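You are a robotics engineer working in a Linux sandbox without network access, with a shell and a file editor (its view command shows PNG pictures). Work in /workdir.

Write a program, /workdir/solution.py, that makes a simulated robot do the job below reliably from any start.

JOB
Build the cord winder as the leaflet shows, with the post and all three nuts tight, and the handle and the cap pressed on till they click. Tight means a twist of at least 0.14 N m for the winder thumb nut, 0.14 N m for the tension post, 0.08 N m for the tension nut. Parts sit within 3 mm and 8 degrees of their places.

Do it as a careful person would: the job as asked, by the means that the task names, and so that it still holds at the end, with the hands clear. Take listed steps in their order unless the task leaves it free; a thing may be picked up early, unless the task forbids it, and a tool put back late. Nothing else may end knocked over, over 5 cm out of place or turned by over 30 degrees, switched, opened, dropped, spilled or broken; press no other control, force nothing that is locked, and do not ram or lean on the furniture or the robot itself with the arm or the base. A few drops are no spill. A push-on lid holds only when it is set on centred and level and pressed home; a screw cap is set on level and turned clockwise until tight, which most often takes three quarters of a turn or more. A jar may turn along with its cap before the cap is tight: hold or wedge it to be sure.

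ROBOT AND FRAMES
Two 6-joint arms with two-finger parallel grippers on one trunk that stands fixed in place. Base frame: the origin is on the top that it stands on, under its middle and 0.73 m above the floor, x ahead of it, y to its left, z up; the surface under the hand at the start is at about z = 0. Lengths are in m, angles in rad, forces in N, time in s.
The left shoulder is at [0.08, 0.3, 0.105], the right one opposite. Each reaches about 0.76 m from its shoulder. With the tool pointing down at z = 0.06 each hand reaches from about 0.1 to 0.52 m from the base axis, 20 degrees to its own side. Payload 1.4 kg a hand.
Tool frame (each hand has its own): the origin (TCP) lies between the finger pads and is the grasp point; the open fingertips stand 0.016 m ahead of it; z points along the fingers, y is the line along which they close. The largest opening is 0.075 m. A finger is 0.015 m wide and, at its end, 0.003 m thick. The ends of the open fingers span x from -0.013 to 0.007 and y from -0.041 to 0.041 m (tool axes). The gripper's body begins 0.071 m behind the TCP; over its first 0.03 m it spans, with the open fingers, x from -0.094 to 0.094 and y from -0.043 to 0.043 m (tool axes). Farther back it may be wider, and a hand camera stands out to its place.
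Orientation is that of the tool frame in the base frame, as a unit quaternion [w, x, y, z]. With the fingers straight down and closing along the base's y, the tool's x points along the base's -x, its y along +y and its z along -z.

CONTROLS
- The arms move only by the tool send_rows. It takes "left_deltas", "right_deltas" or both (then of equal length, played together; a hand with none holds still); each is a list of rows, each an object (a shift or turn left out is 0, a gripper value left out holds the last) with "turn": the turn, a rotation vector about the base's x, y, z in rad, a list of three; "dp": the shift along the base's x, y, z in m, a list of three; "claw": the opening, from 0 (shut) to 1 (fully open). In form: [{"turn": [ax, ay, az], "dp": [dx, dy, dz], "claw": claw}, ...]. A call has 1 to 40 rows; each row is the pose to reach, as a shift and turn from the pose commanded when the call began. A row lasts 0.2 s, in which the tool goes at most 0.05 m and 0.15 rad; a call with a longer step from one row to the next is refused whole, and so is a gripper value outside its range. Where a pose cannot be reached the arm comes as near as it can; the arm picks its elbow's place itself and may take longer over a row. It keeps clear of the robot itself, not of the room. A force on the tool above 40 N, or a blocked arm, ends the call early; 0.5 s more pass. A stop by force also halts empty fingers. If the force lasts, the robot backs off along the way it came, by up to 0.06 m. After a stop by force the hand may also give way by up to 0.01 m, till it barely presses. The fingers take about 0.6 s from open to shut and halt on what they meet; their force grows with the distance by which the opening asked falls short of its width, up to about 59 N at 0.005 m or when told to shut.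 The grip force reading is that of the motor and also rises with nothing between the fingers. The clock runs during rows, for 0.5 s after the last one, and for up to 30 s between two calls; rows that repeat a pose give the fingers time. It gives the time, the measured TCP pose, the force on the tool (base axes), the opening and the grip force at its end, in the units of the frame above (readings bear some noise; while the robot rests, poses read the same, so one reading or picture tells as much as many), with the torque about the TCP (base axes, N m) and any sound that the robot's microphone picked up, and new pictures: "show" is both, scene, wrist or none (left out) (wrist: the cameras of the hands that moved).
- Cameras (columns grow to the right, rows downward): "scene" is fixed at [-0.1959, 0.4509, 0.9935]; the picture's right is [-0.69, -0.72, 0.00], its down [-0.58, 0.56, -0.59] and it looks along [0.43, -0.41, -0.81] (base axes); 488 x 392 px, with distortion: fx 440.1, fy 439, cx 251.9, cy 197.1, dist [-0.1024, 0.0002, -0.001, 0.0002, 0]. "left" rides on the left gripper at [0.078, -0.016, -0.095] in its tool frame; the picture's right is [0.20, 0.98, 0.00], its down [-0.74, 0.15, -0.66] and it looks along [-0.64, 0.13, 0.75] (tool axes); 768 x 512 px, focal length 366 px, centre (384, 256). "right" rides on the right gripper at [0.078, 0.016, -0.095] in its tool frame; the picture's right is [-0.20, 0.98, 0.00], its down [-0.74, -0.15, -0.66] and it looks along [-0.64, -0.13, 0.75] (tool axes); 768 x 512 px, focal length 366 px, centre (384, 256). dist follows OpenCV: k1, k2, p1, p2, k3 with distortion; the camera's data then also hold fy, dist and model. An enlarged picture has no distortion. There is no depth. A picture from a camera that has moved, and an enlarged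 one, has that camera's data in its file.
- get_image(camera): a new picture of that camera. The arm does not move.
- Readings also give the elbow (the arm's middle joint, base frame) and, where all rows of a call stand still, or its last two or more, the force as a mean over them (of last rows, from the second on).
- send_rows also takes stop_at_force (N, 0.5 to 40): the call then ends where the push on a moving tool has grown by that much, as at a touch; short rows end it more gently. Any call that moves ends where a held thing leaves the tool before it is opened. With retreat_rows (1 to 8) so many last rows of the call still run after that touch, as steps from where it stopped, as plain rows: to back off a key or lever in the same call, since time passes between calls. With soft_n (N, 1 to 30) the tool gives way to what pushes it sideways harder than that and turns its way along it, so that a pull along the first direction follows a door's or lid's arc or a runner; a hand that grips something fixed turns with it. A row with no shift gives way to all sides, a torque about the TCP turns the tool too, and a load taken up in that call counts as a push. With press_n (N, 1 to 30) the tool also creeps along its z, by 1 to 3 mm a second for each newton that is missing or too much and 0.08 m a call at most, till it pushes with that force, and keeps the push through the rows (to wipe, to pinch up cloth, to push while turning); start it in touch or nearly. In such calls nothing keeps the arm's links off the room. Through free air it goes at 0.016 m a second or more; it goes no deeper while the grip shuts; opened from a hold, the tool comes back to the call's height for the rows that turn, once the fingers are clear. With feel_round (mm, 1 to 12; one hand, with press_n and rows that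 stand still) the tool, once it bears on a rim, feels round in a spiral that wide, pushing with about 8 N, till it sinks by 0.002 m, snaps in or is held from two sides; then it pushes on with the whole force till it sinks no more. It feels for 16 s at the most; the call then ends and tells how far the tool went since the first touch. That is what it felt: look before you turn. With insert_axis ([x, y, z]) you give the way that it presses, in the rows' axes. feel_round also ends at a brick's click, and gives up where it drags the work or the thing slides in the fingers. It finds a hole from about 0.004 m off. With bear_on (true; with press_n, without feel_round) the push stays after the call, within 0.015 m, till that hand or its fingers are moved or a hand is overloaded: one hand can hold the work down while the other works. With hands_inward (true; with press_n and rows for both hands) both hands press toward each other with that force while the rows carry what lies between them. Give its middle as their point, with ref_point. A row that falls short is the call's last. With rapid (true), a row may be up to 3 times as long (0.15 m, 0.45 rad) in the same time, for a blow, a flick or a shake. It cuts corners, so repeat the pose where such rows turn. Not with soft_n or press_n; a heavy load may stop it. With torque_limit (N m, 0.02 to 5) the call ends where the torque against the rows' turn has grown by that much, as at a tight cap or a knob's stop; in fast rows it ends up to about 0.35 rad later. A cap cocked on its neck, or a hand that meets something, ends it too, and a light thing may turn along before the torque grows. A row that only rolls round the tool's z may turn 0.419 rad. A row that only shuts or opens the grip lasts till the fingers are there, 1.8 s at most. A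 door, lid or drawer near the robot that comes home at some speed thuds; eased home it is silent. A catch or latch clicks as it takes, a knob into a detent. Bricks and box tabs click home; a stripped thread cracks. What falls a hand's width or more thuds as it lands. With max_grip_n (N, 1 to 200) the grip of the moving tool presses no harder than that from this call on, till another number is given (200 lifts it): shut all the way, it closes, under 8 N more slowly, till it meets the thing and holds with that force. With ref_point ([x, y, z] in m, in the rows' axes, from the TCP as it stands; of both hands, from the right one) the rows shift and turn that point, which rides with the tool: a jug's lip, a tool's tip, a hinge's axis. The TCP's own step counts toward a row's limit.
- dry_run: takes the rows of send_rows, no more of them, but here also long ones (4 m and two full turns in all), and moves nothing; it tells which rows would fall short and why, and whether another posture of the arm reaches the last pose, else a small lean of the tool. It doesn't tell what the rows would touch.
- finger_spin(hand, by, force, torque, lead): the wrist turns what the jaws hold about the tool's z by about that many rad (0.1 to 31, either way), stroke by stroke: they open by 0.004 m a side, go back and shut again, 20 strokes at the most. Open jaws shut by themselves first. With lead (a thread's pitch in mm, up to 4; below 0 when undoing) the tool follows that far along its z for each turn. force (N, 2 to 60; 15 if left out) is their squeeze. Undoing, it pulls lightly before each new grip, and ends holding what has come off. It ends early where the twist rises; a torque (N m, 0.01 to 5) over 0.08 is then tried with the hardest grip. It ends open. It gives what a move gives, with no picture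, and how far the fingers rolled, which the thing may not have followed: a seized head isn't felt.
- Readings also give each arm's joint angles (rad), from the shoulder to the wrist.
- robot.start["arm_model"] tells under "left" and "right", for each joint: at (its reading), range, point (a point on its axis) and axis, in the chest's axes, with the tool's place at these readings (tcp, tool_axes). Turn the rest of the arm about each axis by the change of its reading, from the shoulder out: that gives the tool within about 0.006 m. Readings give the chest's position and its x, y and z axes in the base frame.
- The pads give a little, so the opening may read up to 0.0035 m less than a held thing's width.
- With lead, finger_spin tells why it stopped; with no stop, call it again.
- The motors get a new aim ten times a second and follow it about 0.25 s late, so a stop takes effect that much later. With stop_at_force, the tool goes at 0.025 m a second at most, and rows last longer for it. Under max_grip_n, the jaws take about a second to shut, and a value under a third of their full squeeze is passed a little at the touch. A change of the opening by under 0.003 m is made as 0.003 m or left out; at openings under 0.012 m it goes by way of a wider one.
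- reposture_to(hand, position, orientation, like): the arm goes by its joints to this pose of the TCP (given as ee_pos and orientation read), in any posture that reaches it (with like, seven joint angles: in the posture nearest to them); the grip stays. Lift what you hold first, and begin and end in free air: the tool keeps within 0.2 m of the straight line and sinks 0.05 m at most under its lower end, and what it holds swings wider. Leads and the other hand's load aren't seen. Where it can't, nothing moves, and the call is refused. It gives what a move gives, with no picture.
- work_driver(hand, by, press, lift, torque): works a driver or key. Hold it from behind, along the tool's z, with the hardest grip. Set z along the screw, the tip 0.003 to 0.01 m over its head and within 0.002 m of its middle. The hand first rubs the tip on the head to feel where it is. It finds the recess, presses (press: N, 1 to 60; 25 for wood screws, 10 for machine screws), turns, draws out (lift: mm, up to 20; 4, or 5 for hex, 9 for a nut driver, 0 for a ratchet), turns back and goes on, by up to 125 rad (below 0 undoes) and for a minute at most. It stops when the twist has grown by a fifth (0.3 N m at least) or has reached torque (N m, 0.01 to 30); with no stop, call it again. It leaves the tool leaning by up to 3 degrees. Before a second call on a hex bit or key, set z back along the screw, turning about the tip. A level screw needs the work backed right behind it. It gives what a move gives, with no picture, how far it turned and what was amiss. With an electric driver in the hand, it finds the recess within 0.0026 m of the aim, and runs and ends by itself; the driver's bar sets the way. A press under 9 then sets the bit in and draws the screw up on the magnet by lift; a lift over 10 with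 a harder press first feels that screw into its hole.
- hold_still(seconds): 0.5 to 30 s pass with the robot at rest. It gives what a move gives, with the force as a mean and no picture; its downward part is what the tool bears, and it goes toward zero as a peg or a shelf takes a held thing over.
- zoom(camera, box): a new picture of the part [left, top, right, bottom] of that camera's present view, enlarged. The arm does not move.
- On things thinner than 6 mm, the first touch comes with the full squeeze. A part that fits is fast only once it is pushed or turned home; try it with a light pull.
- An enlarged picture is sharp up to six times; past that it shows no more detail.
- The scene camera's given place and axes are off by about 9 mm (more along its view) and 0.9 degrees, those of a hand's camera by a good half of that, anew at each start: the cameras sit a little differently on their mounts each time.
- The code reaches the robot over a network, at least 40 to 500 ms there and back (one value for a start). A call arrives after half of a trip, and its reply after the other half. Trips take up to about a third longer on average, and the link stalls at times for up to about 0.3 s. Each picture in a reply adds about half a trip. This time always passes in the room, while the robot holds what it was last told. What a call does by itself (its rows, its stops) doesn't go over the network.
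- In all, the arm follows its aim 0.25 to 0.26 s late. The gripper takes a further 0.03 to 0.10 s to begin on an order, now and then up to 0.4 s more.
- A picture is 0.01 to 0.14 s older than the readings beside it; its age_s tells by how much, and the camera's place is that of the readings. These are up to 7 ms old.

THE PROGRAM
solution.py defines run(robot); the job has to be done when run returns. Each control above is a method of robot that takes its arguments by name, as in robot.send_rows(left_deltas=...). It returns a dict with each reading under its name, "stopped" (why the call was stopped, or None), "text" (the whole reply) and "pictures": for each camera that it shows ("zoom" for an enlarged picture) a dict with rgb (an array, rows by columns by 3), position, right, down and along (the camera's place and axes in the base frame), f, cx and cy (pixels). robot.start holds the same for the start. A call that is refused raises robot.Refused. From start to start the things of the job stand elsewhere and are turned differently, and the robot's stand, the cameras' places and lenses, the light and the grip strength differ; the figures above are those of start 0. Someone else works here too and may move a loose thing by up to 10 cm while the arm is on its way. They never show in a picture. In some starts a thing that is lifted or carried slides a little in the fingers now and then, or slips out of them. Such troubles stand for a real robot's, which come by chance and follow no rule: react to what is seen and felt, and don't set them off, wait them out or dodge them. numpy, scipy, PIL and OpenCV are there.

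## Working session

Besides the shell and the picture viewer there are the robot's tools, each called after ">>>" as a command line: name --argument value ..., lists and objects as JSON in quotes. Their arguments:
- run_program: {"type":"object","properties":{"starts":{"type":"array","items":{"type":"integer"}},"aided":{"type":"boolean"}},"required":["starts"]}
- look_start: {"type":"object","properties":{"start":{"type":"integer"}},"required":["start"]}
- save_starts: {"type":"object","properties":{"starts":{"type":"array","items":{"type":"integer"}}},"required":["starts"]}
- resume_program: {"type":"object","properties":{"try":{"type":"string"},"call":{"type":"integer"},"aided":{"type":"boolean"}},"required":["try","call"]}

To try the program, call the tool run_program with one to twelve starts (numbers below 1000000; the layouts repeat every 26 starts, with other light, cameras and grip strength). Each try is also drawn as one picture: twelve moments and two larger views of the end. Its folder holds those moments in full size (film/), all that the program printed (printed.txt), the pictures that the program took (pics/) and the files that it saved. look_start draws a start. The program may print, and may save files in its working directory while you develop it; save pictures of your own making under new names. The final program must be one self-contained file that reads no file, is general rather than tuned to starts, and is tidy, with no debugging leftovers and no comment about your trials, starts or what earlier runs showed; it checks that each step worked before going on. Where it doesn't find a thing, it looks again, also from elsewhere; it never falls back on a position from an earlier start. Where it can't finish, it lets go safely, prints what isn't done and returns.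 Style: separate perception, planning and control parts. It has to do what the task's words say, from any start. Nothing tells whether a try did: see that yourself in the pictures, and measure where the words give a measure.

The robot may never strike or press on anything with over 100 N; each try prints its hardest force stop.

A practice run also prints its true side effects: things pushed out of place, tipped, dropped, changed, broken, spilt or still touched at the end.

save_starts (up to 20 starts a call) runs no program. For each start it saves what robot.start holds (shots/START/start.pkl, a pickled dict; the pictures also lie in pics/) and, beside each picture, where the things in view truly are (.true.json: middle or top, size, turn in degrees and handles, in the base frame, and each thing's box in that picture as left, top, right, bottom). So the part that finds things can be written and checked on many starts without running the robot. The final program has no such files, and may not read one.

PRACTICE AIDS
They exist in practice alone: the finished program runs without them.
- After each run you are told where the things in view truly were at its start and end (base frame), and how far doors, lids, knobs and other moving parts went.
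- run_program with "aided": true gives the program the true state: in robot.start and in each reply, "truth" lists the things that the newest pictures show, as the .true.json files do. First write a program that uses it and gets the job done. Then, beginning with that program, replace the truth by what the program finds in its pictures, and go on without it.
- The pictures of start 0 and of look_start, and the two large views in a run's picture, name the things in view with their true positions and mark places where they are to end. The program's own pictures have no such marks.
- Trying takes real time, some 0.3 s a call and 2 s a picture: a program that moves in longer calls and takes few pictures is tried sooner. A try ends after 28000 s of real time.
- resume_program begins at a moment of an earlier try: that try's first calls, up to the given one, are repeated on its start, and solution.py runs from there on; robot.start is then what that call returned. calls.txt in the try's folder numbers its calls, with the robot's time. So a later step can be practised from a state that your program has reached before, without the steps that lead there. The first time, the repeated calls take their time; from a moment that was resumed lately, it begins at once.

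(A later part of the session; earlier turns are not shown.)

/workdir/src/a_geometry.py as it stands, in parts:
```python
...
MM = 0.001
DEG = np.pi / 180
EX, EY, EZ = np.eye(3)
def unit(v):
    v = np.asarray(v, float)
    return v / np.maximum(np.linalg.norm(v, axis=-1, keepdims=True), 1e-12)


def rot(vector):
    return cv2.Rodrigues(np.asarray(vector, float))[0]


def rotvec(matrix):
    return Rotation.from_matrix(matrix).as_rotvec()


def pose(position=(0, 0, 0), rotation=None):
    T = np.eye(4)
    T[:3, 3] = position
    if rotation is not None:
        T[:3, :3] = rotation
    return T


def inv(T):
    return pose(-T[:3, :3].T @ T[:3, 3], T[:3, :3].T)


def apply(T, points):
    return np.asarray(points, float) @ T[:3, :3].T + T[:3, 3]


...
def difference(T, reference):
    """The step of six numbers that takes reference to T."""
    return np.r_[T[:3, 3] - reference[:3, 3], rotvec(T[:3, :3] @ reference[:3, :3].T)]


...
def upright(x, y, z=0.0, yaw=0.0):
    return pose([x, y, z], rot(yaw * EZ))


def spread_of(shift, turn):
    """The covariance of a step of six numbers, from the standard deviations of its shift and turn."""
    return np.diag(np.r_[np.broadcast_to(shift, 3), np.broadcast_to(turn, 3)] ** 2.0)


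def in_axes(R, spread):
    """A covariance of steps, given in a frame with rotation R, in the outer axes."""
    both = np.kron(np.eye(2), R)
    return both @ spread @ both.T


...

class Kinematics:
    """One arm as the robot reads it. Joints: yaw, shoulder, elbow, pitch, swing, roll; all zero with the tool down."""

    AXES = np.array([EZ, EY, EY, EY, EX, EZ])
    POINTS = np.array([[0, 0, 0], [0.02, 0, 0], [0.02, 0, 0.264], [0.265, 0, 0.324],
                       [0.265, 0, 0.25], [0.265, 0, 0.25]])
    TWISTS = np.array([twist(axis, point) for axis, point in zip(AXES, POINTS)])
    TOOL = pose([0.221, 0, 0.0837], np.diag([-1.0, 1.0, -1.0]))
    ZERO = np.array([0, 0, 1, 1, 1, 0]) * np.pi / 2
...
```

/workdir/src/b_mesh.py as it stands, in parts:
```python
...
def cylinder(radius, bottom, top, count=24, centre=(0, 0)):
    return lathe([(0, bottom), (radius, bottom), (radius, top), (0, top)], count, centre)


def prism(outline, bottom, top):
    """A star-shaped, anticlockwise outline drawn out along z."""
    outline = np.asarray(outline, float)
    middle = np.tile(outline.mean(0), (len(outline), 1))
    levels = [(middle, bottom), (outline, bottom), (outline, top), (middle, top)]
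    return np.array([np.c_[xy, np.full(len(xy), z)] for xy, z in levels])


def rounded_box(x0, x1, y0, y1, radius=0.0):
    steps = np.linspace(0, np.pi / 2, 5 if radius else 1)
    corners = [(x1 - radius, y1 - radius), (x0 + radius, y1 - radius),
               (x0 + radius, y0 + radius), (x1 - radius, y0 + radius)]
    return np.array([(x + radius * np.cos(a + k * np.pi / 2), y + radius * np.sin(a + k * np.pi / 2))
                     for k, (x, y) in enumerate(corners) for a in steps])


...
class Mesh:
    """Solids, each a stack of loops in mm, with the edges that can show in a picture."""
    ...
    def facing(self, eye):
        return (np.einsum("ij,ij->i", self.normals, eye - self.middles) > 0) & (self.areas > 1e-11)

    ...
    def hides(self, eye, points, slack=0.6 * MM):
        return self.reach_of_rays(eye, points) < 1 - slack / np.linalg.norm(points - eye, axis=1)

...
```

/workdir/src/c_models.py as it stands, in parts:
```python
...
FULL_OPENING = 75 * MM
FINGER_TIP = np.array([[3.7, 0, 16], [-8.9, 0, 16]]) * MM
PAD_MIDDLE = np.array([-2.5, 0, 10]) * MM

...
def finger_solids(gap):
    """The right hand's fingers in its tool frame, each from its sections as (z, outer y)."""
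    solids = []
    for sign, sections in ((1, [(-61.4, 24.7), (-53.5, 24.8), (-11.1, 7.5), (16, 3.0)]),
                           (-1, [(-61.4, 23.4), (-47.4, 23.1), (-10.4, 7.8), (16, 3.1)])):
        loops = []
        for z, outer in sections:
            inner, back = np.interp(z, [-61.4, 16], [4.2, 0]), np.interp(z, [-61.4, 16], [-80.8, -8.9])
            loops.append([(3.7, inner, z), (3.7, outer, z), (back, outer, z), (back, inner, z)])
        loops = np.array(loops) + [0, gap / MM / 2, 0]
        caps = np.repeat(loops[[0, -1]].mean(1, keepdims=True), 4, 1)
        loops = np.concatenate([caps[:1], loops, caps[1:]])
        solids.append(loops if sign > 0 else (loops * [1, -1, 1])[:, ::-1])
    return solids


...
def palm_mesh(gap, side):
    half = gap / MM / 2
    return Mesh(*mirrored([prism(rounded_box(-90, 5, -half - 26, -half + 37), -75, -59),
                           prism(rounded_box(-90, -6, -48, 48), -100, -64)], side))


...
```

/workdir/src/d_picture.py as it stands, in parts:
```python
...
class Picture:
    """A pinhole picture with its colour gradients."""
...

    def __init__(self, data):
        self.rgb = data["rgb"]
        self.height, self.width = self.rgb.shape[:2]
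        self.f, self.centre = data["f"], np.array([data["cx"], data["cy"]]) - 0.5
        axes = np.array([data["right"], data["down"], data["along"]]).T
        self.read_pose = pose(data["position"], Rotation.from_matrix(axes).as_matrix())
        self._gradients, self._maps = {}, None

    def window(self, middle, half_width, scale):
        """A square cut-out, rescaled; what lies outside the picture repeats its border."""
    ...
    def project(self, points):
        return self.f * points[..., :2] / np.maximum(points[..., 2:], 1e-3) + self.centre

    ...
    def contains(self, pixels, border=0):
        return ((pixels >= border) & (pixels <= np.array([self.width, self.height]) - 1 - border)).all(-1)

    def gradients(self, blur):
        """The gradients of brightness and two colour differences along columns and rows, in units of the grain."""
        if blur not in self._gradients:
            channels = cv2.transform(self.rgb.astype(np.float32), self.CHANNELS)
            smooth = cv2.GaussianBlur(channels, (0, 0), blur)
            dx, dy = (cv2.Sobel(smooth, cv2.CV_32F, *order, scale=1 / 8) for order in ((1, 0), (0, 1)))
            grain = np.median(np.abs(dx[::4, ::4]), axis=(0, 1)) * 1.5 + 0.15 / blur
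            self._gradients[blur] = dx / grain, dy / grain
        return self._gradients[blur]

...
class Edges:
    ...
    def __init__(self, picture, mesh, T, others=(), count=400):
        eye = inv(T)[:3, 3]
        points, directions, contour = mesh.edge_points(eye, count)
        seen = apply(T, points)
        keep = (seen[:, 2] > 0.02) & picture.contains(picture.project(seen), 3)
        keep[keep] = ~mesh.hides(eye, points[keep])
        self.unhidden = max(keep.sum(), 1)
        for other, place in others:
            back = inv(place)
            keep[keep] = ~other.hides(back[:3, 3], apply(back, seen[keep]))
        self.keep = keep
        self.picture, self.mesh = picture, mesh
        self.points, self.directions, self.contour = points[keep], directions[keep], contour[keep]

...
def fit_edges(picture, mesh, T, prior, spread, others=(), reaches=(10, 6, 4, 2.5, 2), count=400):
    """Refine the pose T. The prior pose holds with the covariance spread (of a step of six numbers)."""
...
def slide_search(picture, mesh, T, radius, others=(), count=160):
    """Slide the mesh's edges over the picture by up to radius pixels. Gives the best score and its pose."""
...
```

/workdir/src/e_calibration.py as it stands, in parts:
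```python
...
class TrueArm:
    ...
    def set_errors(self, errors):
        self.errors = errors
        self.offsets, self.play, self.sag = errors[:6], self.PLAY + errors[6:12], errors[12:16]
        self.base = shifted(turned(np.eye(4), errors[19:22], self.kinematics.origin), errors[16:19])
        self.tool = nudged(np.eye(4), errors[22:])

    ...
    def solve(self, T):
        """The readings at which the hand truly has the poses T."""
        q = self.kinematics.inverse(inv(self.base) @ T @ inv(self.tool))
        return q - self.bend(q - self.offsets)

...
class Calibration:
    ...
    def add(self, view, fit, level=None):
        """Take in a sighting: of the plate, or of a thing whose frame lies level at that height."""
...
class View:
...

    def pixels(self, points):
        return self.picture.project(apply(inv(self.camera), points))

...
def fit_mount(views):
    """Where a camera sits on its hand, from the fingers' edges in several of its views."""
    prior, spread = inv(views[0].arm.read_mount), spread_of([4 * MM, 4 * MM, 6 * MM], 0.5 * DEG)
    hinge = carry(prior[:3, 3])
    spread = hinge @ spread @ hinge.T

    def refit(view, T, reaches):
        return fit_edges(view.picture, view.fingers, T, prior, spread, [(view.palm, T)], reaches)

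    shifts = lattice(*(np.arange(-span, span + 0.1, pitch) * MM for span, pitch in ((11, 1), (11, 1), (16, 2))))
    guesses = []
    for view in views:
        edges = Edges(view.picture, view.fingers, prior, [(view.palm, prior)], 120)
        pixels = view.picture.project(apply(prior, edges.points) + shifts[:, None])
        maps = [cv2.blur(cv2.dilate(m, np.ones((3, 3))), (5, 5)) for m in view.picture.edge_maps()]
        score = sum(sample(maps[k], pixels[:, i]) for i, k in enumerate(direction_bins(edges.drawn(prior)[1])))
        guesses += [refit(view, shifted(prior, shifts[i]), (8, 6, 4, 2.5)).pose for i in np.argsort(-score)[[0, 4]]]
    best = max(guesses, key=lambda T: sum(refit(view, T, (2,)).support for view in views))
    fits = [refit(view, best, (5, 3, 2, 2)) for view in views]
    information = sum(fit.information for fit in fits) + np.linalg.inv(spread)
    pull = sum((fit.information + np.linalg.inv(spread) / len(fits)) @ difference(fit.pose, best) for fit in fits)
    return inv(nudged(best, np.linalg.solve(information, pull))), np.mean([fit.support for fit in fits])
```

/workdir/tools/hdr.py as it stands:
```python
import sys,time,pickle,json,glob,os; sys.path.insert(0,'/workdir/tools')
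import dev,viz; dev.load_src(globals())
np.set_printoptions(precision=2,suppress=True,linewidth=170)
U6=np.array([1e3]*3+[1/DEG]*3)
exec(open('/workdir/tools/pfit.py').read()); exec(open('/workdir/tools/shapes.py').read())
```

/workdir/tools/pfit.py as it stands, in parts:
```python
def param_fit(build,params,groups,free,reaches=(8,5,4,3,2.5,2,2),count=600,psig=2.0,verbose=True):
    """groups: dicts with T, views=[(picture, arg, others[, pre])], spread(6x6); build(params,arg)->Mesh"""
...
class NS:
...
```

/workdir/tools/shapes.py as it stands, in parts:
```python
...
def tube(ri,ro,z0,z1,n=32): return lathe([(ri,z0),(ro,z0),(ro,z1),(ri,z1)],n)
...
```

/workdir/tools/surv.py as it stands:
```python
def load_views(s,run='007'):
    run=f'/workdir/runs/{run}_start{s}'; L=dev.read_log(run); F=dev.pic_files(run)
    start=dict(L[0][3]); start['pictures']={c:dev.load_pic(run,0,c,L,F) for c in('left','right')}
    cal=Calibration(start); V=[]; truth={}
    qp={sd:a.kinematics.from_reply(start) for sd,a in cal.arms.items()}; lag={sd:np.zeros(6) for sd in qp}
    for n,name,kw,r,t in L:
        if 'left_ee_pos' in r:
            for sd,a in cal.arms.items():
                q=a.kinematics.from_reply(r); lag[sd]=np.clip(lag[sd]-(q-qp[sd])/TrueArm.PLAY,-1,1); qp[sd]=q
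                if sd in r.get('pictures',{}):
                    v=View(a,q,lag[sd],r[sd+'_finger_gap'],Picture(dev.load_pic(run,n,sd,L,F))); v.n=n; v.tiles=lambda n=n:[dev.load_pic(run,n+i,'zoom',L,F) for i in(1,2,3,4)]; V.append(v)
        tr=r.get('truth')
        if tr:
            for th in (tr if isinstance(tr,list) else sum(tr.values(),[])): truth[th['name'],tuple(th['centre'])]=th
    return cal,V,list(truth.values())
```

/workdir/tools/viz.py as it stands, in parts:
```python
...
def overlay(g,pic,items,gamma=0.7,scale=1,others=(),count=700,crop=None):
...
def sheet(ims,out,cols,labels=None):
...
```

```bash
cd /workdir && python3 - <<'E'
s=open('/workdir/src/e_calibration.py').read()
s=s.replace("spread_of([4 * MM, 4 * MM, 6 * MM], 0.5 * DEG)","spread_of([4 * MM, 4 * MM, 9 * MM], 0.5 * DEG)").replace("((11, 1), (11, 1), (16, 2))","((12, 1), (12, 1), (27, 2))")
s=s.replace('''    def pixels(self, points):''','''    def hand_mask(self, picture, border):
        mask = np.zeros((picture.height, picture.width), np.uint8)
        for mesh, T in self.hand_parts:
            picture.paint(mask, mesh, T)
        return cv2.dilate(mask, np.ones((2 * border + 1,) * 2)) > 0

    def from_above(self, image, grid, z=0.0):
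        """An image of this view's size, laid on the level z; zero where it does not reach."""
        camera = inv(self.camera)
        K = np.array([[self.picture.f, 0, self.picture.centre[0]], [0, self.picture.f, self.picture.centre[1]], [0, 0, 1]])
        H = K @ np.c_[camera[:3, 1] * grid.pitch, camera[:3, 0] * grid.pitch, apply(camera, [*grid.corner, z])]
        laid = cv2.warpPerspective(image, H, grid.shape[::-1], flags=cv2.INTER_LINEAR | cv2.WARP_INVERSE_MAP)
        laid[grid.x * camera[2, 0] + grid.y * camera[2, 1] + z * camera[2, 2] + camera[2, 3] < 0.05] = 0
        return laid

    def pixels(self, points):''')
open('/workdir/src/e_calibration.py','w').write(s)
s=open('/workdir/src/d_picture.py').read()
s=s.replace('''    def gradients(self, blur):''','''    def paint(self, mask, mesh, T):
        """Fill in the mesh's outline."""
        seen = apply(T, mesh.vertices)
        quads = mesh.quads[mesh.facing(inv(T)[:3, 3])]
        corners = np.round(np.clip(self.project(seen), -2e4, 2e4) * 4).astype(np.int32)
        for quad in quads[(seen[quads, 2] > 0.005).all(1)]:
            cv2.fillConvexPoly(mask, corners[quad], 1, shift=2)
        return mask

    def tones(self):
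        """Lightness, redness and warmth of each pixel, as logarithms."""
        return cv2.transform(np.log(cv2.GaussianBlur(self.rgb.astype(np.float32), (0, 0), 0.8) + 5), self.TONES)

    def gradients(self, blur):''').replace('''    def __init__(self, data):''','''    TONES = np.array([[0.33, 0.34, 0.33], [1.0, -1.0, 0.0], [0.5, 0.5, -1.0]], np.float32)

    def __init__(self, data):''')
open('/workdir/src/d_picture.py','w').write(s)
s=open('/workdir/src/a_geometry.py').read()
s=s.replace('''class Kinematics:''','''class Grid:
    """Square cells over the robot's surroundings; rows run along x and columns along y."""

    def __init__(self, pitch):
        self.pitch, self.corner = pitch, np.array([-0.4, -1.05])
        self.shape = (round(1.35 / pitch), round(2.1 / pitch))
        self.x, self.y = (self.corner[:, None, None] + np.indices(self.shape) * pitch).astype(np.float32)

    def index(self, points):
        cells = np.round((np.asarray(points)[..., :2] - self.corner) / self.pitch).astype(int)
        return np.clip(cells[..., 0], 0, self.shape[0] - 1), np.clip(cells[..., 1], 0, self.shape[1] - 1)

    def polygon(self, points):
        """Points in the form that OpenCV draws."""
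        return np.round((np.asarray(points)[..., 1::-1] - self.corner[::-1]) / self.pitch).astype(np.int32)

    def distance_to(self, point):
        return np.hypot(self.x - point[0], self.y - point[1])


class Kinematics:''')
open('/workdir/src/a_geometry.py','w').write(s)
E
cat > src/f_finding.py <<'E'


# ======================================================================================
# Perception: finding the fixtures and the parts
# ======================================================================================

SEARCH_GRID = Grid(5 * MM)


def tone_slopes(view, weights, z):
    """Seen from above, which way a mix of the tones rises at each cell, with a length of at most one."""
    clear = ~view.hand_mask(view.picture, 8)
    tone = view.from_above(cv2.blur(view.picture.tones() @ np.float32(weights), (3, 3)), SEARCH_GRID, z)
    known = cv2.erode(view.from_above(clear.astype(np.float32), SEARCH_GRID, z), np.ones((5, 5))) > 0.99
    slopes = np.array(np.gradient(cv2.GaussianBlur(tone, (0, 0), 1.2)))
    return slopes / np.sqrt((slopes ** 2).sum(0) + 0.02 ** 2) * known, known


def outline_search(views, sides, weights, z, yaws, count):
    """The likeliest level poses of a thing whose sides, each two ends and a weight, have more of a tone to their left."""
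    slopes, known = (sum(part) for part in zip(*(tone_slopes(view, weights, z) for view in views)))
    slopes = (slopes / np.maximum(known, 1)).astype(np.float32)
    points = np.vstack([np.linspace(a, b, int(np.linalg.norm(np.subtract(b, a)) / 2)) * MM for a, b, _ in sides])
    lefts = np.vstack([np.tile(weight * unit([a[1] - b[1], b[0] - a[0]]), (int(np.linalg.norm(np.subtract(b, a)) / 2), 1))
                       for a, b, weight in sides])
    half = int(np.linalg.norm(points, axis=1).max() / SEARCH_GRID.pitch) + 2
    found = []
    for yaw in yaws:
        R = rot(yaw * EZ)[:2, :2]
        kernels = np.zeros((2 * half + 1, 2 * half + 1, 2), np.float32)
        np.add.at(kernels, tuple(np.round(points @ R.T / SEARCH_GRID.pitch).astype(int).T + half), lefts @ R.T)
        score = sum(cv2.filter2D(slopes[i], -1, kernels[..., i], borderType=cv2.BORDER_CONSTANT) for i in range(2))
        cell = np.unravel_index(score.argmax(), score.shape)
        found.append((score[cell] / len(points), upright(SEARCH_GRID.x[cell], SEARCH_GRID.y[cell], 0, yaw)))
    return sorted(found, key=lambda item: -item[0])[:count]


def box_sides(half_x, half_y):
    corners = [(half_x, half_y), (-half_x, half_y), (-half_x, -half_y), (half_x, -half_y)]
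    return [(corners[i - 1], corners[i], 1) for i in range(4)]


def fit_in_view(view, mesh, place, spread, reaches, picture=None, others=(), count=400):
    """Fit a mesh that is thought to be at a place in the world; spread is in the camera's axes."""
    T = inv(view.camera) @ place
    return fit_edges(picture or view.picture, mesh, T, T, spread, [*view.hand_parts, *others], reaches, count)


def find_plate(view):
    """The plate's fit in a view whose pose may be off by some degrees, or None."""
    spread = in_axes(view.camera[:3, :3].T, spread_of(20 * MM, 4 * DEG))
    middle = pose([-PLATE.centre[0], 0, 0])
    places = outline_search([view], box_sides(142.7, 47.9), [0, 0, -1], PLATE_TOP * MM, np.arange(0, 180, 4) * DEG, 2)
    fits = [fit_in_view(view, PLATE, place @ upright(0, 0, 0, turn) @ middle, spread, (16, 12, 8, 5, 3, 2, 2), count=600)
            for score, place in places for turn in (0, np.pi) if score > 0.2]
    return max(fits, key=lambda fit: fit.support * fit.visible, default=None)
E
cat > tools/t3.py <<'E'
exec(open('/workdir/tools/hdr.py').read()); exec(open('tools/surv.py').read())
out={}
for s in range(12):
    cal,V,truth=load_views(s)
    for side,a in cal.arms.items(): a.mount=out[s,side]=fit_mount([v for v in V if v.side==side][:3])[0]
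    print('start',s); t=time.time()
    for v in V:
        f=find_plate(v)
        if f is not None and f.support>.3:
            W=v.camera@f.pose; print('  ',v.side,v.n,'%.2f %.2f'%(f.support,f.visible),W[:3,3]*1e3,rotvec(W[:3,:3])/DEG)
    print(time.time()-t)
pickle.dump(out,open('v/mounts.pkl','wb'))
E
python3 tools/t3.py 2>&1 | head -70
```

```text
start 0
   right 0 0.59 1.00 [ 620.84 -798.84    0.51] [  1.92   6.16 126.97]
   left 0 0.49 1.00 [659.99 823.53   4.29] [   0.92    1.72 -126.52]
   right 14 0.81 1.00 [ 291.87 -119.36   -0.49] [  2.12  -0.71 -87.25]
   right 19 0.51 0.96 [ 273.   -112.25   -0.72] [  2.6   -0.72 -86.3 ]
   right 24 0.79 0.87 [ 273.71 -128.46   -3.51] [ -1.71  -0.37 -87.67]
   right 34 0.34 1.00 [ 122.19 -788.8   -12.95] [4.68 2.29 2.27]
   left 40 0.34 1.00 [165.76 573.65   8.75] [ 3.55  0.01 -0.65]
   left 50 0.65 1.00 [ 278.84 -125.12    1.29] [ -0.41   0.07 -90.57]
   left 55 0.72 1.00 [ 274.99 -127.83   -6.3 ] [ -1.43   1.47 -90.91]
   left 60 0.40 1.00 [476.6  -88.03  -1.34] [ -1.8    1.59 -87.28]
   left 70 0.38 1.00 [154.76 746.63  -2.02] [-4.22 -3.85 89.84]
9.311018466949463
start 1
   right 4 0.38 0.97 [ 251.54 -640.87    8.96] [  2.25   9.16 136.67]
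   right 9 0.40 1.00 [ 366.25 -133.12   -4.46] [ -2.22   0.51 136.7 ]
   right 14 0.77 0.89 [ 370.02 -105.28    1.28] [  0.53  -2.64 -43.43]
   right 19 0.35 1.00 [389.73 270.28   2.76] [   1.2     5.   -124.47]
   right 24 0.72 1.00 [ 359.72 -107.04   -2.61] [ -1.88  -0.88 -43.42]
   right 29 0.37 1.00 [658.31  25.07   8.15] [-3.55 -1.39 42.53]
   left 40 0.33 1.00 [387.43 483.04   4.05] [ -2.21  -4.67 138.01]
   left 45 0.41 1.00 [499.71 206.21  -2.54] [ -3.63   7.76 138.41]
   left 50 0.60 1.00 [349.67 -95.09 -13.62] [ -2.87   2.83 -41.41]
   left 60 0.55 0.79 [375.31 -79.18  -9.6 ] [  0.59   2.16 -42.07]
9.601532936096191
start 2
   left 0 0.40 0.79 [469.91 111.52  -1.57] [ -1.32   0.66 133.69]
   right 4 0.36 0.99 [ 243.14 -612.85    7.98] [  2.28   7.96 135.19]
   right 9 0.36 1.00 [ 370.13 -114.87  -12.57] [  1.03  -4.6  135.27]
   right 14 0.77 0.96 [ 356.57 -108.47   -8.6 ] [  0.77   0.05 -45.05]
   right 19 0.39 0.79 [ 353.78 -116.03   -8.19] [  3.47  -1.54 -44.65]
   right 24 0.68 0.96 [ 364.98 -118.11   -6.45] [ -0.55  -1.01 -45.18]
   right 29 0.37 0.93 [582.04 -36.72 -11.83] [ -5.21   1.63 -45.53]
   left 50 0.77 1.00 [ 356.   -102.72   -7.5 ] [ -0.22   0.49 -45.48]
   left 55 0.48 0.91 [347.42 -94.95 -10.03] [ -1.41  -0.34 -45.83]
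   left 60 0.66 0.84 [358.23 -89.41 -13.75] [  1.57   1.97 -45.46]
   left 65 0.32 1.00 [661.95 -45.89  -5.76] [  1.11  -0.77 -36.82]
10.348862886428833
start 3
   right 0 0.57 0.33 [ 407.95 -863.23    1.62] [  0.57  -0.27 133.1 ]
   right 4 0.78 1.00 [ 357.38 -240.95   -5.28] [ -1.3   -0.44 -43.44]
   right 9 0.82 1.00 [ 360.89 -244.31   -1.53] [  0.23  -1.26 -43.6 ]
   right 14 0.71 0.92 [ 364.71 -238.78   -2.73] [  1.1    0.95 -43.75]
   right 19 0.70 0.99 [ 358.5  -236.24   -9.55] [ -0.7    1.93 -43.53]
   right 24 0.72 0.97 [ 354.12 -250.7    -5.9 ] [ -0.5    0.8  -43.98]
   left 70 0.38 1.00 [272.04 463.17  -0.86] [ -4.09  -8.96 131.84]
8.90711236000061
start 4
   right 14 0.44 1.00 [269.59  66.87 -10.29] [  1.43   1.46 -87.99]
   right 19 0.35 0.98 [242.93  53.76  -0.33] [ -4.64   1.72 -86.37]
   right 24 0.43 1.00 [476.75  36.01   3.42] [  2.33  -3.56 -83.23]
   left 40 0.31 1.00 [258.06 896.67   1.61] [  0.39   0.79 -82.65]
   left 45 0.73 1.00 [293.26 110.17  10.07] [ -3.62  -0.93 -86.74]
   left 50 0.71 1.00 [271.73 118.05   0.37] [ -2.76   0.65 -86.57]
   left 55 0.49 0.85 [281.94 159.11  -1.5 ] [ 0.1   2.73 94.03]
   left 60 0.69 0.84 [284.04 114.16   1.97] [ -2.57  -1.92 -86.1 ]
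9.067083597183228
start 5
   right 4 0.54 1.00 [ 336.43 -306.52   -0.35] [  5.1    0.45 -91.3 ]
   right 9 0.67 0.84 [ 322.95 -262.32   -0.2 ] [ -1.06   3.42 -91.29]
   right 14 0.58 0.75 [ 313.92 -282.84   -7.13] [  0.19  -1.11 -91.28]
   right 19 0.46 0.95 [ 330.74 -294.46   -8.98] [ -1.9    2.   -88.76]
   right 24 0.74 0.97 [ 331.46 -298.02   -0.63] [ -0.26  -1.23 -91.44]
   left 45 0.31 0.95 [612.55 411.48  -1.31] [2.39 0.04 0.14]
   left 55 0.65 1.00 [ 325.19 -273.84   -7.6 ] [ -4.83   2.57 -89.77]
   left 60 0.69 0.81 [ 326.53 -261.38   -8.62] [ -1.7    2.47 -88.95]
   left 70 0.41 1.00 [180.85 661.44   0.83] [  8.29  -6.45 -88.67]
9.805144786834717
start 6
   right 4 0.39 0.98 [ 251.56 -629.92   -0.49] [  3.25   7.31 133.39]
```

```bash
cd /workdir && python3 - <<'E'
s=open('/workdir/src/d_picture.py').read()
s=s.replace('''        keep = (seen[:, 2] > 0.02) & picture.contains(picture.project(seen), 3)
        keep[keep] = ~mesh.hides(eye, points[keep])
        self.unhidden = max(keep.sum(), 1)
''','''        keep = ~mesh.hides(eye, points)
        self.unhidden = max(keep.sum(), 1)
        keep &= (seen[:, 2] > 0.02) & picture.contains(picture.project(seen), 3)
''')
open('/workdir/src/d_picture.py','w').write(s)
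s=open('/workdir/src/f_finding.py').read()
s=s[:s.index('def find_plate')]
s+='''def find_plate(view):
    """The plate's fit in a view whose pose may be off by some degrees, or None."""
    spread = in_axes(view.camera[:3, :3].T, spread_of(20 * MM, 4 * DEG))
    middle = pose([-PLATE.centre[0], 0, 0])
    places = outline_search([view], box_sides(142.7, 47.9), [0, 0, -1], PLATE_TOP * MM, np.arange(0, 180, 4) * DEG, 2)
    fits = [fit_in_view(view, PLATE, place @ upright(0, 0, 0, turn) @ middle, spread, (16, 12, 8, 5, 3, 2, 2), count=600)
            for score, place in places for turn in (0, np.pi) if score > 0.2]
    return max((fit for fit in fits if fit.support > 0.55 and fit.visible > 0.5),
               key=lambda fit: fit.support * fit.visible, default=None)


def sight_plate(calibration, view, others=()):
    """Improve the calibration with the plate's edges in a view. Tells whether they were found."""
    plate = calibration.plate
    doubt = None if plate is None else calibration.doubt(view, plate[:3, 3])
    if doubt is None or np.trace(doubt[:3, :3]) > (9 * MM) ** 2:
        fit = find_plate(view)
        if fit is not None and plate is not None:
            miss = difference(fit.pose, inv(view.camera) @ plate)
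            fit = fit if miss @ np.linalg.solve(doubt + spread_of(4 * MM, DEG), miss) < 40 else None
    else:
        pixels = 3 * np.sqrt(np.trace(doubt[:2, :2])) * view.picture.f / np.linalg.norm(plate[:3, 3] - view.camera[:3, 3])
        reaches = np.geomspace(np.clip(pixels, 5, 18), 2, 5)
        fit = fit_in_view(view, PLATE, plate, 9 * doubt, reaches, others=others, count=800)
    if fit is None or fit.support < 0.5 or fit.visible < 0.15:
        return False
    calibration.add(view, fit)
    return True
'''
open('/workdir/src/f_finding.py','w').write(s)
E
cat > tools/t3.py <<'E'
exec(open('/workdir/tools/hdr.py').read()); exec(open('tools/surv.py').read())
mounts=pickle.load(open('v/mounts.pkl','rb')); out={}
for s in range(12):
    cal,V,truth=load_views(s)
    for side,a in cal.arms.items(): a.mount=mounts[s,side]
    t=time.time(); todo=V[2:]+V[:2]
    for rnd in range(2): todo=[v for v in todo if not sight_plate(cal,v)]
    print('start',s,'%.1fs'%(time.time()-t),'plate',cal.state[:3]*[1e3,1e3,1/DEG],[sum(x[0]==sd for x in cal.sightings) for sd in cal.arms])
    R=[]
    for side,q,lag,fit,level in cal.sightings:
        seen=cal.arms[side].camera(q,lag)@fit.pose; R.append(np.r_[difference(seen,cal.plate)*U6,fit.support,fit.visible])
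    print('   rms',np.sqrt((np.array(R)**2).mean(0)),np.abs(R).max(0))
    for sd,a in cal.arms.items(): print('   ',sd,a.errors[:6]/DEG,a.errors[12:16]/DEG,a.errors[16:22]*U6,a.errors[22:]*U6)
    out[s]=cal.state,cal.covariance,cal.sightings and None
pickle.dump(out,open('v/cals.pkl','wb'))
E
python3 tools/t3.py 2>&1 | head -70
```

```text
start 0 6.9s plate [ 282.08 -127.19  -90.55] [4, 3]
   rms [0.84 1.64 1.16 0.28 0.24 0.18 0.75 0.85] [2.18 4.22 2.69 0.46 0.36 0.45 0.81 1.  ]
    right [-0.17 -0.19  0.51  0.12 -1.12 -2.98] [ 0.05  0.    0.08 -0.35] [ 0.21 -0.37 -0.23 -0.36 -0.82 -0.03] [ 2.24  0.5  -0.81  0.4  -0.27  0.55]
    left [-0.61 -0.08 -0.01 -1.03  0.46  0.61] [ 0.12 -0.    0.09 -0.25] [-0.21  0.37 -0.65  0.17 -0.25 -0.09] [ 2.46  0.66  0.68 -0.47 -0.3  -0.17]
start 1 14.1s plate [354.58 -93.16 -43.87] [5, 1]
   rms [0.19 0.47 1.43 0.32 0.41 0.06 0.73 0.79] [0.33 0.89 3.15 0.61 0.74 0.1  0.85 1.  ]
    right [ 1.1   0.05 -0.12  0.14  0.71 -2.55] [-0.06 -0.   -0.05 -0.3 ] [-0.04 -0.47 -1.05 -0.35 -0.61  0.17] [ 2.26  0.59 -0.29  0.49 -0.13  0.46]
    left [-0.96 -1.12 -1.42  0.07  0.71 -1.57] [ 0.02  0.   -0.   -0.03] [ 0.04  0.47  1.08  0.05 -0.2  -0.14] [ 0.2  -0.24 -0.76 -0.29 -0.33  0.33]
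start 2 7.2s plate [ 365.11 -101.2   -44.85] [5, 3]
   rms [0.3  0.41 0.78 0.54 0.57 0.15 0.73 0.81] [0.58 0.67 1.54 1.19 1.46 0.39 0.85 0.96]
    right [-0.09  0.11 -0.31 -1.32  1.16 -0.38] [ 0.01 -0.01  0.07 -0.28] [ 0.   -1.29 -0.31 -0.32 -0.59 -0.01] [ 2.83  0.43 -0.2   0.53 -0.48  0.04]
    left [ 0.08  0.03 -0.46 -0.78  0.01  0.66] [-0.09  0.02  0.11 -0.46] [-0.    1.29  0.53 -0.06 -0.14  0.01] [-0.31  0.63 -1.28 -0.26  0.21 -0.18]
start 3 11.1s plate [ 363.68 -246.73  -45.5 ] [6, 0]
   rms [0.57 0.17 0.91 0.22 0.32 0.13 0.72 0.85] [1.38 0.32 1.51 0.31 0.6  0.26 0.8  1.  ]
    right [ 0.    1.05 -0.26 -0.6  -1.23 -1.59] [ 0.36 -0.01  0.13 -0.34] [ 0.    0.   -1.16  0.24 -1.03 -0.  ] [ 3.42  0.18 -0.09  0.43 -0.36  0.3 ]
    left [0. 0. 0. 0. 0. 0.] [0. 0. 0. 0.] [0. 0. 0. 0. 0. 0.] [0. 0. 0. 0. 0. 0.]
start 4 11.4s plate [277.28 128.14 -90.17] [0, 5]
   rms [0.36 0.5  0.92 0.23 0.31 0.1  0.7  0.82] [0.75 0.85 1.41 0.43 0.43 0.18 0.74 1.  ]
    right [0. 0. 0. 0. 0. 0.] [0. 0. 0. 0.] [0. 0. 0. 0. 0. 0.] [0. 0. 0. 0. 0. 0.]
    left [-0.   -0.87  0.72  0.49 -0.1  -3.74] [ 0.08 -0.04  0.15 -0.43] [ 0.   -0.   -1.27  0.41 -0.84  0.  ] [ 1.57 -0.37 -0.94 -0.52 -0.08  0.77]
start 5 10.2s plate [ 342.47 -272.92  -89.87] [7, 2]
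   rms [0.93 1.76 1.64 0.58 0.68 0.24 0.69 0.76] [1.66 4.48 3.36 1.11 1.4  0.64 0.8  1.  ]
    right [ 0.43  0.32 -0.08 -2.73  0.54  0.74] [-0.03  0.01  0.29 -0.12] [-0.05  1.56 -1.66 -0.12 -0.64  0.06] [ 1.4   0.76 -0.95  0.2  -0.28 -0.21]
    left [-0.24  0.45 -0.72 -1.88  2.3  -0.81] [ 0.02 -0.    0.03  0.  ] [ 0.05 -1.56 -0.45  0.61 -0.32 -0.04] [ 0.65 -0.79  0.8  -0.58 -0.51  0.22]
start 6 11.7s plate [ 357.69 -100.81  -44.4 ] [5, 1]
   rms [0.24 0.26 0.6  0.46 0.26 0.11 0.72 0.79] [0.46 0.44 1.23 0.73 0.43 0.19 0.77 0.96]
    right [ 0.41 -0.45  0.11 -0.15  0.34  1.5 ] [ 0.04  0.01 -0.01 -0.32] [ 0.1  -0.21 -0.38 -0.35 -0.25  0.06] [ 2.12  0.28 -0.97  0.57 -0.24 -0.32]
    left [-0.77 -0.8  -0.78  0.12 -0.56 -0.6 ] [ 0.01  0.   -0.    0.02] [-0.1   0.21  0.58 -0.11 -0.11 -0.12] [ 0.15 -0.03 -0.41 -0.16 -0.01  0.12]
start 7 8.1s plate [ 353.62 -103.8   -45.27] [5, 3]
   rms [0.49 0.58 1.77 0.47 0.37 0.12 0.69 0.77] [1.26 1.24 4.61 1.11 0.71 0.22 0.78 0.93]
    right [-0.93  0.21  1.89  1.09  0.24 -1.92] [-0.84 -0.06  0.14 -0.21] [ 0.34 -0.7   2.19  0.64 -1.7  -0.14] [ 4.78 -3.55  2.31 -0.   -0.95  0.65]
    left [-0.34 -0.01  0.78  0.45  0.73  0.1 ] [-0.04  0.01  0.01 -0.08] [-0.34  0.7   0.29  0.07 -0.52 -0.05] [ 1.05  0.83 -0.6  -0.52 -0.18 -0.08]
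start 8 11.4s plate [332.48 135.36 -88.58] [1, 7]
   rms [0.6  0.43 1.25 0.39 0.44 0.08 0.7  0.72] [1.29 0.85 2.58 0.74 0.69 0.14 0.78 1.  ]
    right [-0.29  0.3  -0.42 -0.19  0.29 -0.98] [-0.01  0.    0.    0.  ] [-0.22  0.75  0.28 -0.09 -0.03 -0.04] [-0.26  0.5  -0.13  0.09  0.06  0.16]
    left [ 1.13 -0.49  0.57  0.12  0.85 -3.7 ] [ 0.12  0.   -0.26 -0.18] [ 0.22 -0.75 -3.67  0.19 -0.8   0.17] [ 2.15  0.23 -0.84 -0.49 -0.31  0.71]
start 9 8.1s plate [ 283.71 -122.79  -88.85] [4, 3]
   rms [0.83 1.85 1.27 0.22 0.3  0.12 0.65 0.85] [1.97 4.84 2.71 0.47 0.45 0.28 0.69 1.  ]
    right [ 1.21 -0.72  0.34 -1.63 -0.65 -2.37] [ 0.17 -0.02  0.13 -0.41] [-0.61 -1.69 -1.84 -0.12 -0.73  0.18] [ 1.62  1.06 -0.24  0.39 -0.04  0.38]
    left [ 1.08 -0.02  0.88  0.56 -2.36 -1.4 ] [ 0.05  0.01  0.08 -0.27] [ 0.61  1.69  0.04  0.24 -0.4   0.16] [ 2.69  0.51  0.31 -0.29 -0.69  0.23]
start 10 9.9s plate [ 340.67 -110.43  -46.34] [6, 2]
   rms [0.9  1.03 1.65 0.97 0.79 0.11 0.74 0.7 ] [1.46 2.23 3.46 2.64 2.09 0.2  0.9  0.93]
    right [-0.96  0.86  0.97  4.82 -0.85  1.22] [-0.45 -0.04 -0.3  -0.24] [ 0.57  1.14 -1.25 -0.43 -1.21 -0.14] [ 1.62  0.36  0.14  0.32  0.03 -0.27]
    left [-1.2  -0.79  1.26  2.03  2.01 -0.29] [-0.11  0.01 -0.08  0.02] [-0.57 -1.14  0.44  0.43 -0.65 -0.18] [-0.22  0.95 -0.1  -0.38 -0.06 -0.02]
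start 11 8.0s plate [ 361.73 -113.71  -46.27] [5, 3]
   rms [0.44 0.71 1.72 0.79 0.47 0.18 0.69 0.82] [0.76 1.52 3.31 2.17 0.84 0.29 0.85 1.  ]
    right [-0.21  0.9  -2.01  1.16 -1.73  2.84] [ 0.59  0.09 -0.29 -0.14] [ 0.08  0.84  0.51 -0.98  0.42 -0.03] [-3.07  3.22 -1.96  0.78  0.4  -0.82]
    left [-0.11  0.04 -0.21 -2.13 -2.36  1.2 ] [-0.15  0.03  0.11 -0.19] [-0.08 -0.84  0.    0.34 -0.62 -0.02] [ 0.95  0.9  -0.13 -0.43  0.04 -0.31]
```

```bash
cd /workdir && python3 - <<'E'
s=open('/workdir/src/c_models.py').read()
s=s.replace('''FINGER_TIP = np.array([[3.7, 0, 16], [-8.9, 0, 16]]) * MM
PAD_MIDDLE = np.array([-2.5, 0, 10]) * MM''','''FINGER_TIP = np.array([[7, 0, 16], [-5.7, 0, 16]]) * MM
FINGER_SKEW = rot(np.array([0.38, -0.35, 0.29]) * DEG)''')
s=s.replace("[-80.8, -8.9])","[-77.5, -5.6])").replace("[(3.7, inner, z), (3.7, outer, z),","[(7, inner, z), (7, outer, z),")
s=s.replace("        solids.append(loops if sign > 0 else (loops * [1, -1, 1])[:, ::-1])","        solids.append((loops if sign > 0 else (loops * [1, -1, 1])[:, ::-1]) @ FINGER_SKEW.T)")
s=s.replace("rounded_box(-90, 5,","rounded_box(-87, 8,").replace("rounded_box(-90, -6,","rounded_box(-87, -3,")
open('/workdir/src/c_models.py','w').write(s)
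E
cat > tools/t3.py <<'E'
exec(open('/workdir/tools/hdr.py').read()); exec(open('tools/surv.py').read())
out={}; E=[]
for s in range(12):
    cal,V,truth=load_views(s)
    for side,a in cal.arms.items(): a.mount=fit_mount([v for v in V if v.side==side][:3])[0]
    todo=V[2:]+V[:2]
    for rnd in range(2): todo=[v for v in todo if not sight_plate(cal,v)]
    for sd,a in cal.arms.items():
        if sum(x[0]==sd for x in cal.sightings)>3: E.append((sd,a.errors))
    out[s]=cal.state,cal.covariance,cal.sightings and [(a,b,c,vars(d),e) for a,b,c,d,e in cal.sightings],{sd:a.mount for sd,a in cal.arms.items()}
pickle.dump(out,open('v/cals.pkl','wb'))
for sd in cal.arms:
    A=np.array([e for s_,e in E if s_==sd])*np.r_[[1/DEG]*6,[1e3]*6,[1/DEG]*4,U6,U6]; print(sd,len(A),'\n',A.mean(0),'\n',A.std(0))
E
cat >> tools/surv.py <<'E'
def load_cal(s):
    cal,V,truth=load_views(s); st,cov,sg,mounts=pickle.load(open('/workdir/v/cals.pkl','rb'))[s]
    cal.state,cal.covariance=st,cov; cal.plate=upright(*st[:2],0,st[2])
    cal.sightings=[(a,b,c,Fit(d['pose'],d['information'],d['support'],d['visible']),e) for a,b,c,d,e in sg]
    for sd,a in cal.arms.items(): a.mount=mounts[sd]; a.set_errors(st[cal.slots[sd]])
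    return cal,V,truth
E
python3 tools/t3.py
cat > tools/board0.py <<'E'
exec(open('/workdir/tools/hdr.py').read()); exec(open('tools/surv.py').read())
def board(p,a=0):
    g=NS(p)
    return Mesh(prism(rounded_box(-g.hx,g.hx,-g.hy,g.hy),0,g.h),tube(g.hr,g.hR,g.h-1,g.hz,20)+[g.hX,g.hY,0],cylinder(g.bR,g.h-1,g.bz,20,(g.bX,g.bY)),cylinder(g.br,g.bz-1,g.bz2,12,(g.bX,g.bY)),
      cylinder(g.pr,g.h-1,g.pz,12,(g.pX,g.pY)),prism(rounded_box(g.gX-g.gw,g.gX+g.gw,g.gY-g.gl,g.gY+g.gl),g.h-1,g.gz))
PB=dict(hx=92.5,hy=113,h=12,hr=3.5,hR=10,hz=20,hX=67,hY=12,bR=13,bz=15,bX=-53,bY=75,br=6,bz2=20,pr=2.5,pz=20,pX=60,pY=-45,gX=74,gY=75,gw=7,gl=10,gz=24)
def leaflet(p,a=0):
    g=NS(p); L=np.hypot(g.yt+96.5,g.zt); d=np.array([0,g.yt+96.5,g.zt])/L; n=np.cross(EX,d); R=np.c_[EX,d,n]
    return Mesh(prism(rounded_box(-g.hx,g.hx,0,L),-g.t,0)@R.T+[0,-96.5,g.z0],prism(rounded_box(-g.hx,g.hx,-94,g.yb),0,2))
PL=dict(hx=210,yt=40,zt=263,t=3,z0=2,yb=96)
ims=[]
for name,build,P in(('winder parts board',board,PB),('cord winder leaflet',leaflet,PL)):
    groups=[]
    for s in(0,2,3,5,6,8,9):
        cal,V,truth=load_cal(s); th=[t for t in truth if t['name']==name]
        if not th: continue
        W=upright(*th[0]['centre'][:2],0,th[0]['yaw']*DEG); m=build(P)
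        for v in V[2:]:
            if not any(np.allclose(v.q,x[1]) for x in cal.sightings): continue
            sp=in_axes(v.camera[:3,:3].T,spread_of([.015,.015,.0015],[.004,.004,.03]))
            T=inv(v.camera)@W; T=slide_search(v.picture,m,T,20,v.hand_parts)[1]
            f=fit_edges(v.picture,m,T,inv(v.camera)@W,sp,v.hand_parts,(14,10,6,4,3))
            if f.visible>(.6 if build is board else .35) and f.support>(.4 if build is board else .15):
                groups.append(dict(T=f.pose,prior=inv(v.camera)@W,spread=sp,v=v,views=[(v.picture,0,v.hand_parts)] if build is leaflet else [(Picture(t),0,v.hand_parts) for t in v.tiles()]))
    P=param_fit(build,P,groups,[k for k in P if k!='h'],reaches=(12,10,8,6,5,4,3,2,2) if build is board else (40,30,20,14,10,8,6,4,3),psig=3 if build is board else 15,count=900)
    for g in groups[:4]: ims.append(viz.overlay(globals(),g['v'].picture,[(build(P),g['T'])],others=g['v'].hand_parts,crop=480,count=900))
viz.sheet(ims,'v/a.png',4)
E
rm -f v/a.png; python3 tools/board0.py
```

```text
right 10 
 [ 0.06  0.26 -0.03  0.09 -0.25 -0.48 -0.05 -0.39  0.12  0.03  0.21 -0.09  0.04 -0.   -0.07 -0.24  0.06 -0.07 -1.08 -0.34 -0.59  0.01 -1.08  0.99 -1.03  0.12  0.01  0.02] 
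 [0.66 0.54 0.92 1.83 0.91 1.99 0.2  0.37 0.4  0.46 0.16 0.25 0.23 0.03 0.23 0.08 0.28 0.84 0.76 0.31 0.43 0.1  1.6  0.95 0.57 0.17 0.26 0.44]
left 2 
 [ 0.44 -0.58  0.61  0.24  0.35 -3.96 -0.16 -0.39  0.24 -0.31  0.23 -0.97  0.04 -0.02 -0.1  -0.25  0.09 -0.48 -2.86  0.3  -0.84  0.07 -0.88 -0.17 -1.11 -0.17 -0.11  0.8 ] 
 [0.45 0.16 0.07 0.18 0.49 0.05 0.16 0.42 0.01 0.03 0.   0.16 0.02 0.02 0.21 0.11 0.09 0.48 1.31 0.14 0.   0.07 0.18 0.18 0.05 0.01 0.07 0.02]
hx=92.22 hy=112.72 hr=3.38 hR=11.00 hz=22.03 hX=67.55 hY=12.82 bR=16.06 bz=19.42 bX=-52.43 bY=75.05 br=7.51 bz2=22.30 pr=1.68 pz=21.01(±0.5) pX=60.73(±0.5) pY=-44.98(±0.3) gX=75.86 gY=76.23 gw=5.06 gl=10.18 gz=24.67
support [0.86 0.71 0.76 0.76 0.76 0.81 0.79 0.58 0.81 0.79 0.7  0.67 0.78 0.82 0.61 0.75 0.79 0.8 ]
hx=211.73(±0.4) yt=54.48(±0.6) zt=262.05(±0.7) t=0.02 z0=1.52(±0.3) yb=94.34(±0.8)
support [0.92 0.98 0.95 0.98 1.   0.77 0.99 0.88 0.89 0.97 0.8  0.92 0.96 0.86 1.   0.89 1.   0.99 0.8  0.97 0.89 0.84 0.95 0.88 0.96]
```

View /workdir/v/a.png

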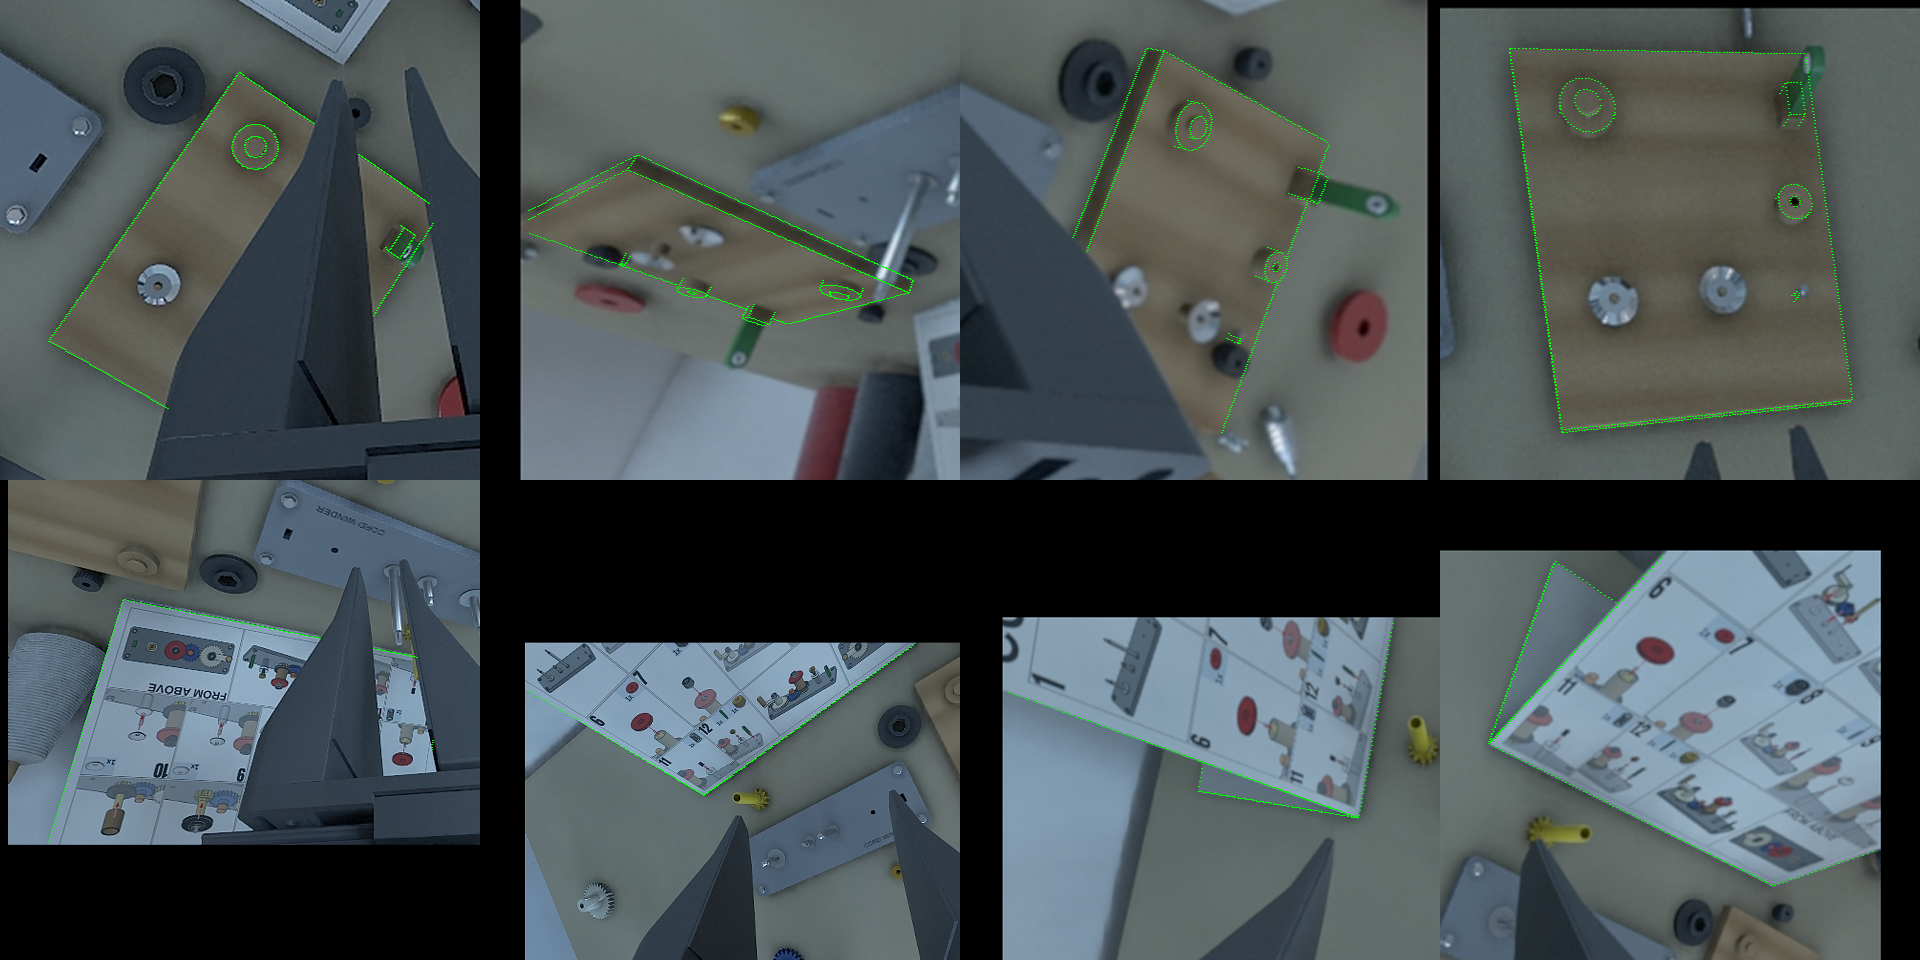

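```bash
cd /workdir && cat >> tools/surv.py <<'E'
NAMES={'crank wheel':'crank','idler gear':'idler','reel pinion':'pinion','drive flange':'dflange','reel core':'core','top flange':'tflange','tension disc':'disc','tension spring':'spring','cord guide':'guide','winder thumb nut':'nut','idler cap':'cap','crank handle':'handle','tension post':'post','tension nut':'tnut'}
E
cat > tools/crops.py <<'E'
exec(open('/workdir/tools/hdr.py').read()); exec(open('tools/surv.py').read())
want=sys.argv[1].split(','); ims={w:[] for w in want}
for s in range(12):
    cal,V,truth=load_cal(s)
    for th in truth:
        nm=NAMES.get(th['name'])
        if nm not in want: continue
        c=np.array(th['centre']); best=None
        for v in V[2:]:
            px=v.pixels(c); d=np.linalg.norm(v.camera[:3,3]-c)
            if apply(inv(v.camera),c)[2]>.05 and v.picture.contains(px,25) and not v.hand_mask(v.picture,22)[int(px[1]),int(px[0])] and (best is None or d<best[0]): best=d,v
        if not best: print(s,nm,'unseen'); continue
        v=best[1]; S=apply(inv(v.camera),c)
        p=max((Picture(t) for t in v.tiles()),key=lambda p:-np.abs((p.project(S)-[384,256])/[384,256]).max())
        h=p.f*.04/S[2]; w=p.window(p.project(S),h,75/h)
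        im=(255*(w.rgb[:150,:150,::-1]/255.)**.7).astype(np.uint8).copy(); cv2.putText(im,f"{s} t{th['tilt']} z{th['centre'][2]}",(2,11),0,.38,(0,255,255),1); ims[nm].append(im)
viz.sheet([i for w in want for i in ims[w]],'v/a.png',12)
E
rm -f v/a.png; python3 tools/crops.py handle,spring,post,core,cap,tnut,nut,dflange,tflange
```

```text
(no output)
```

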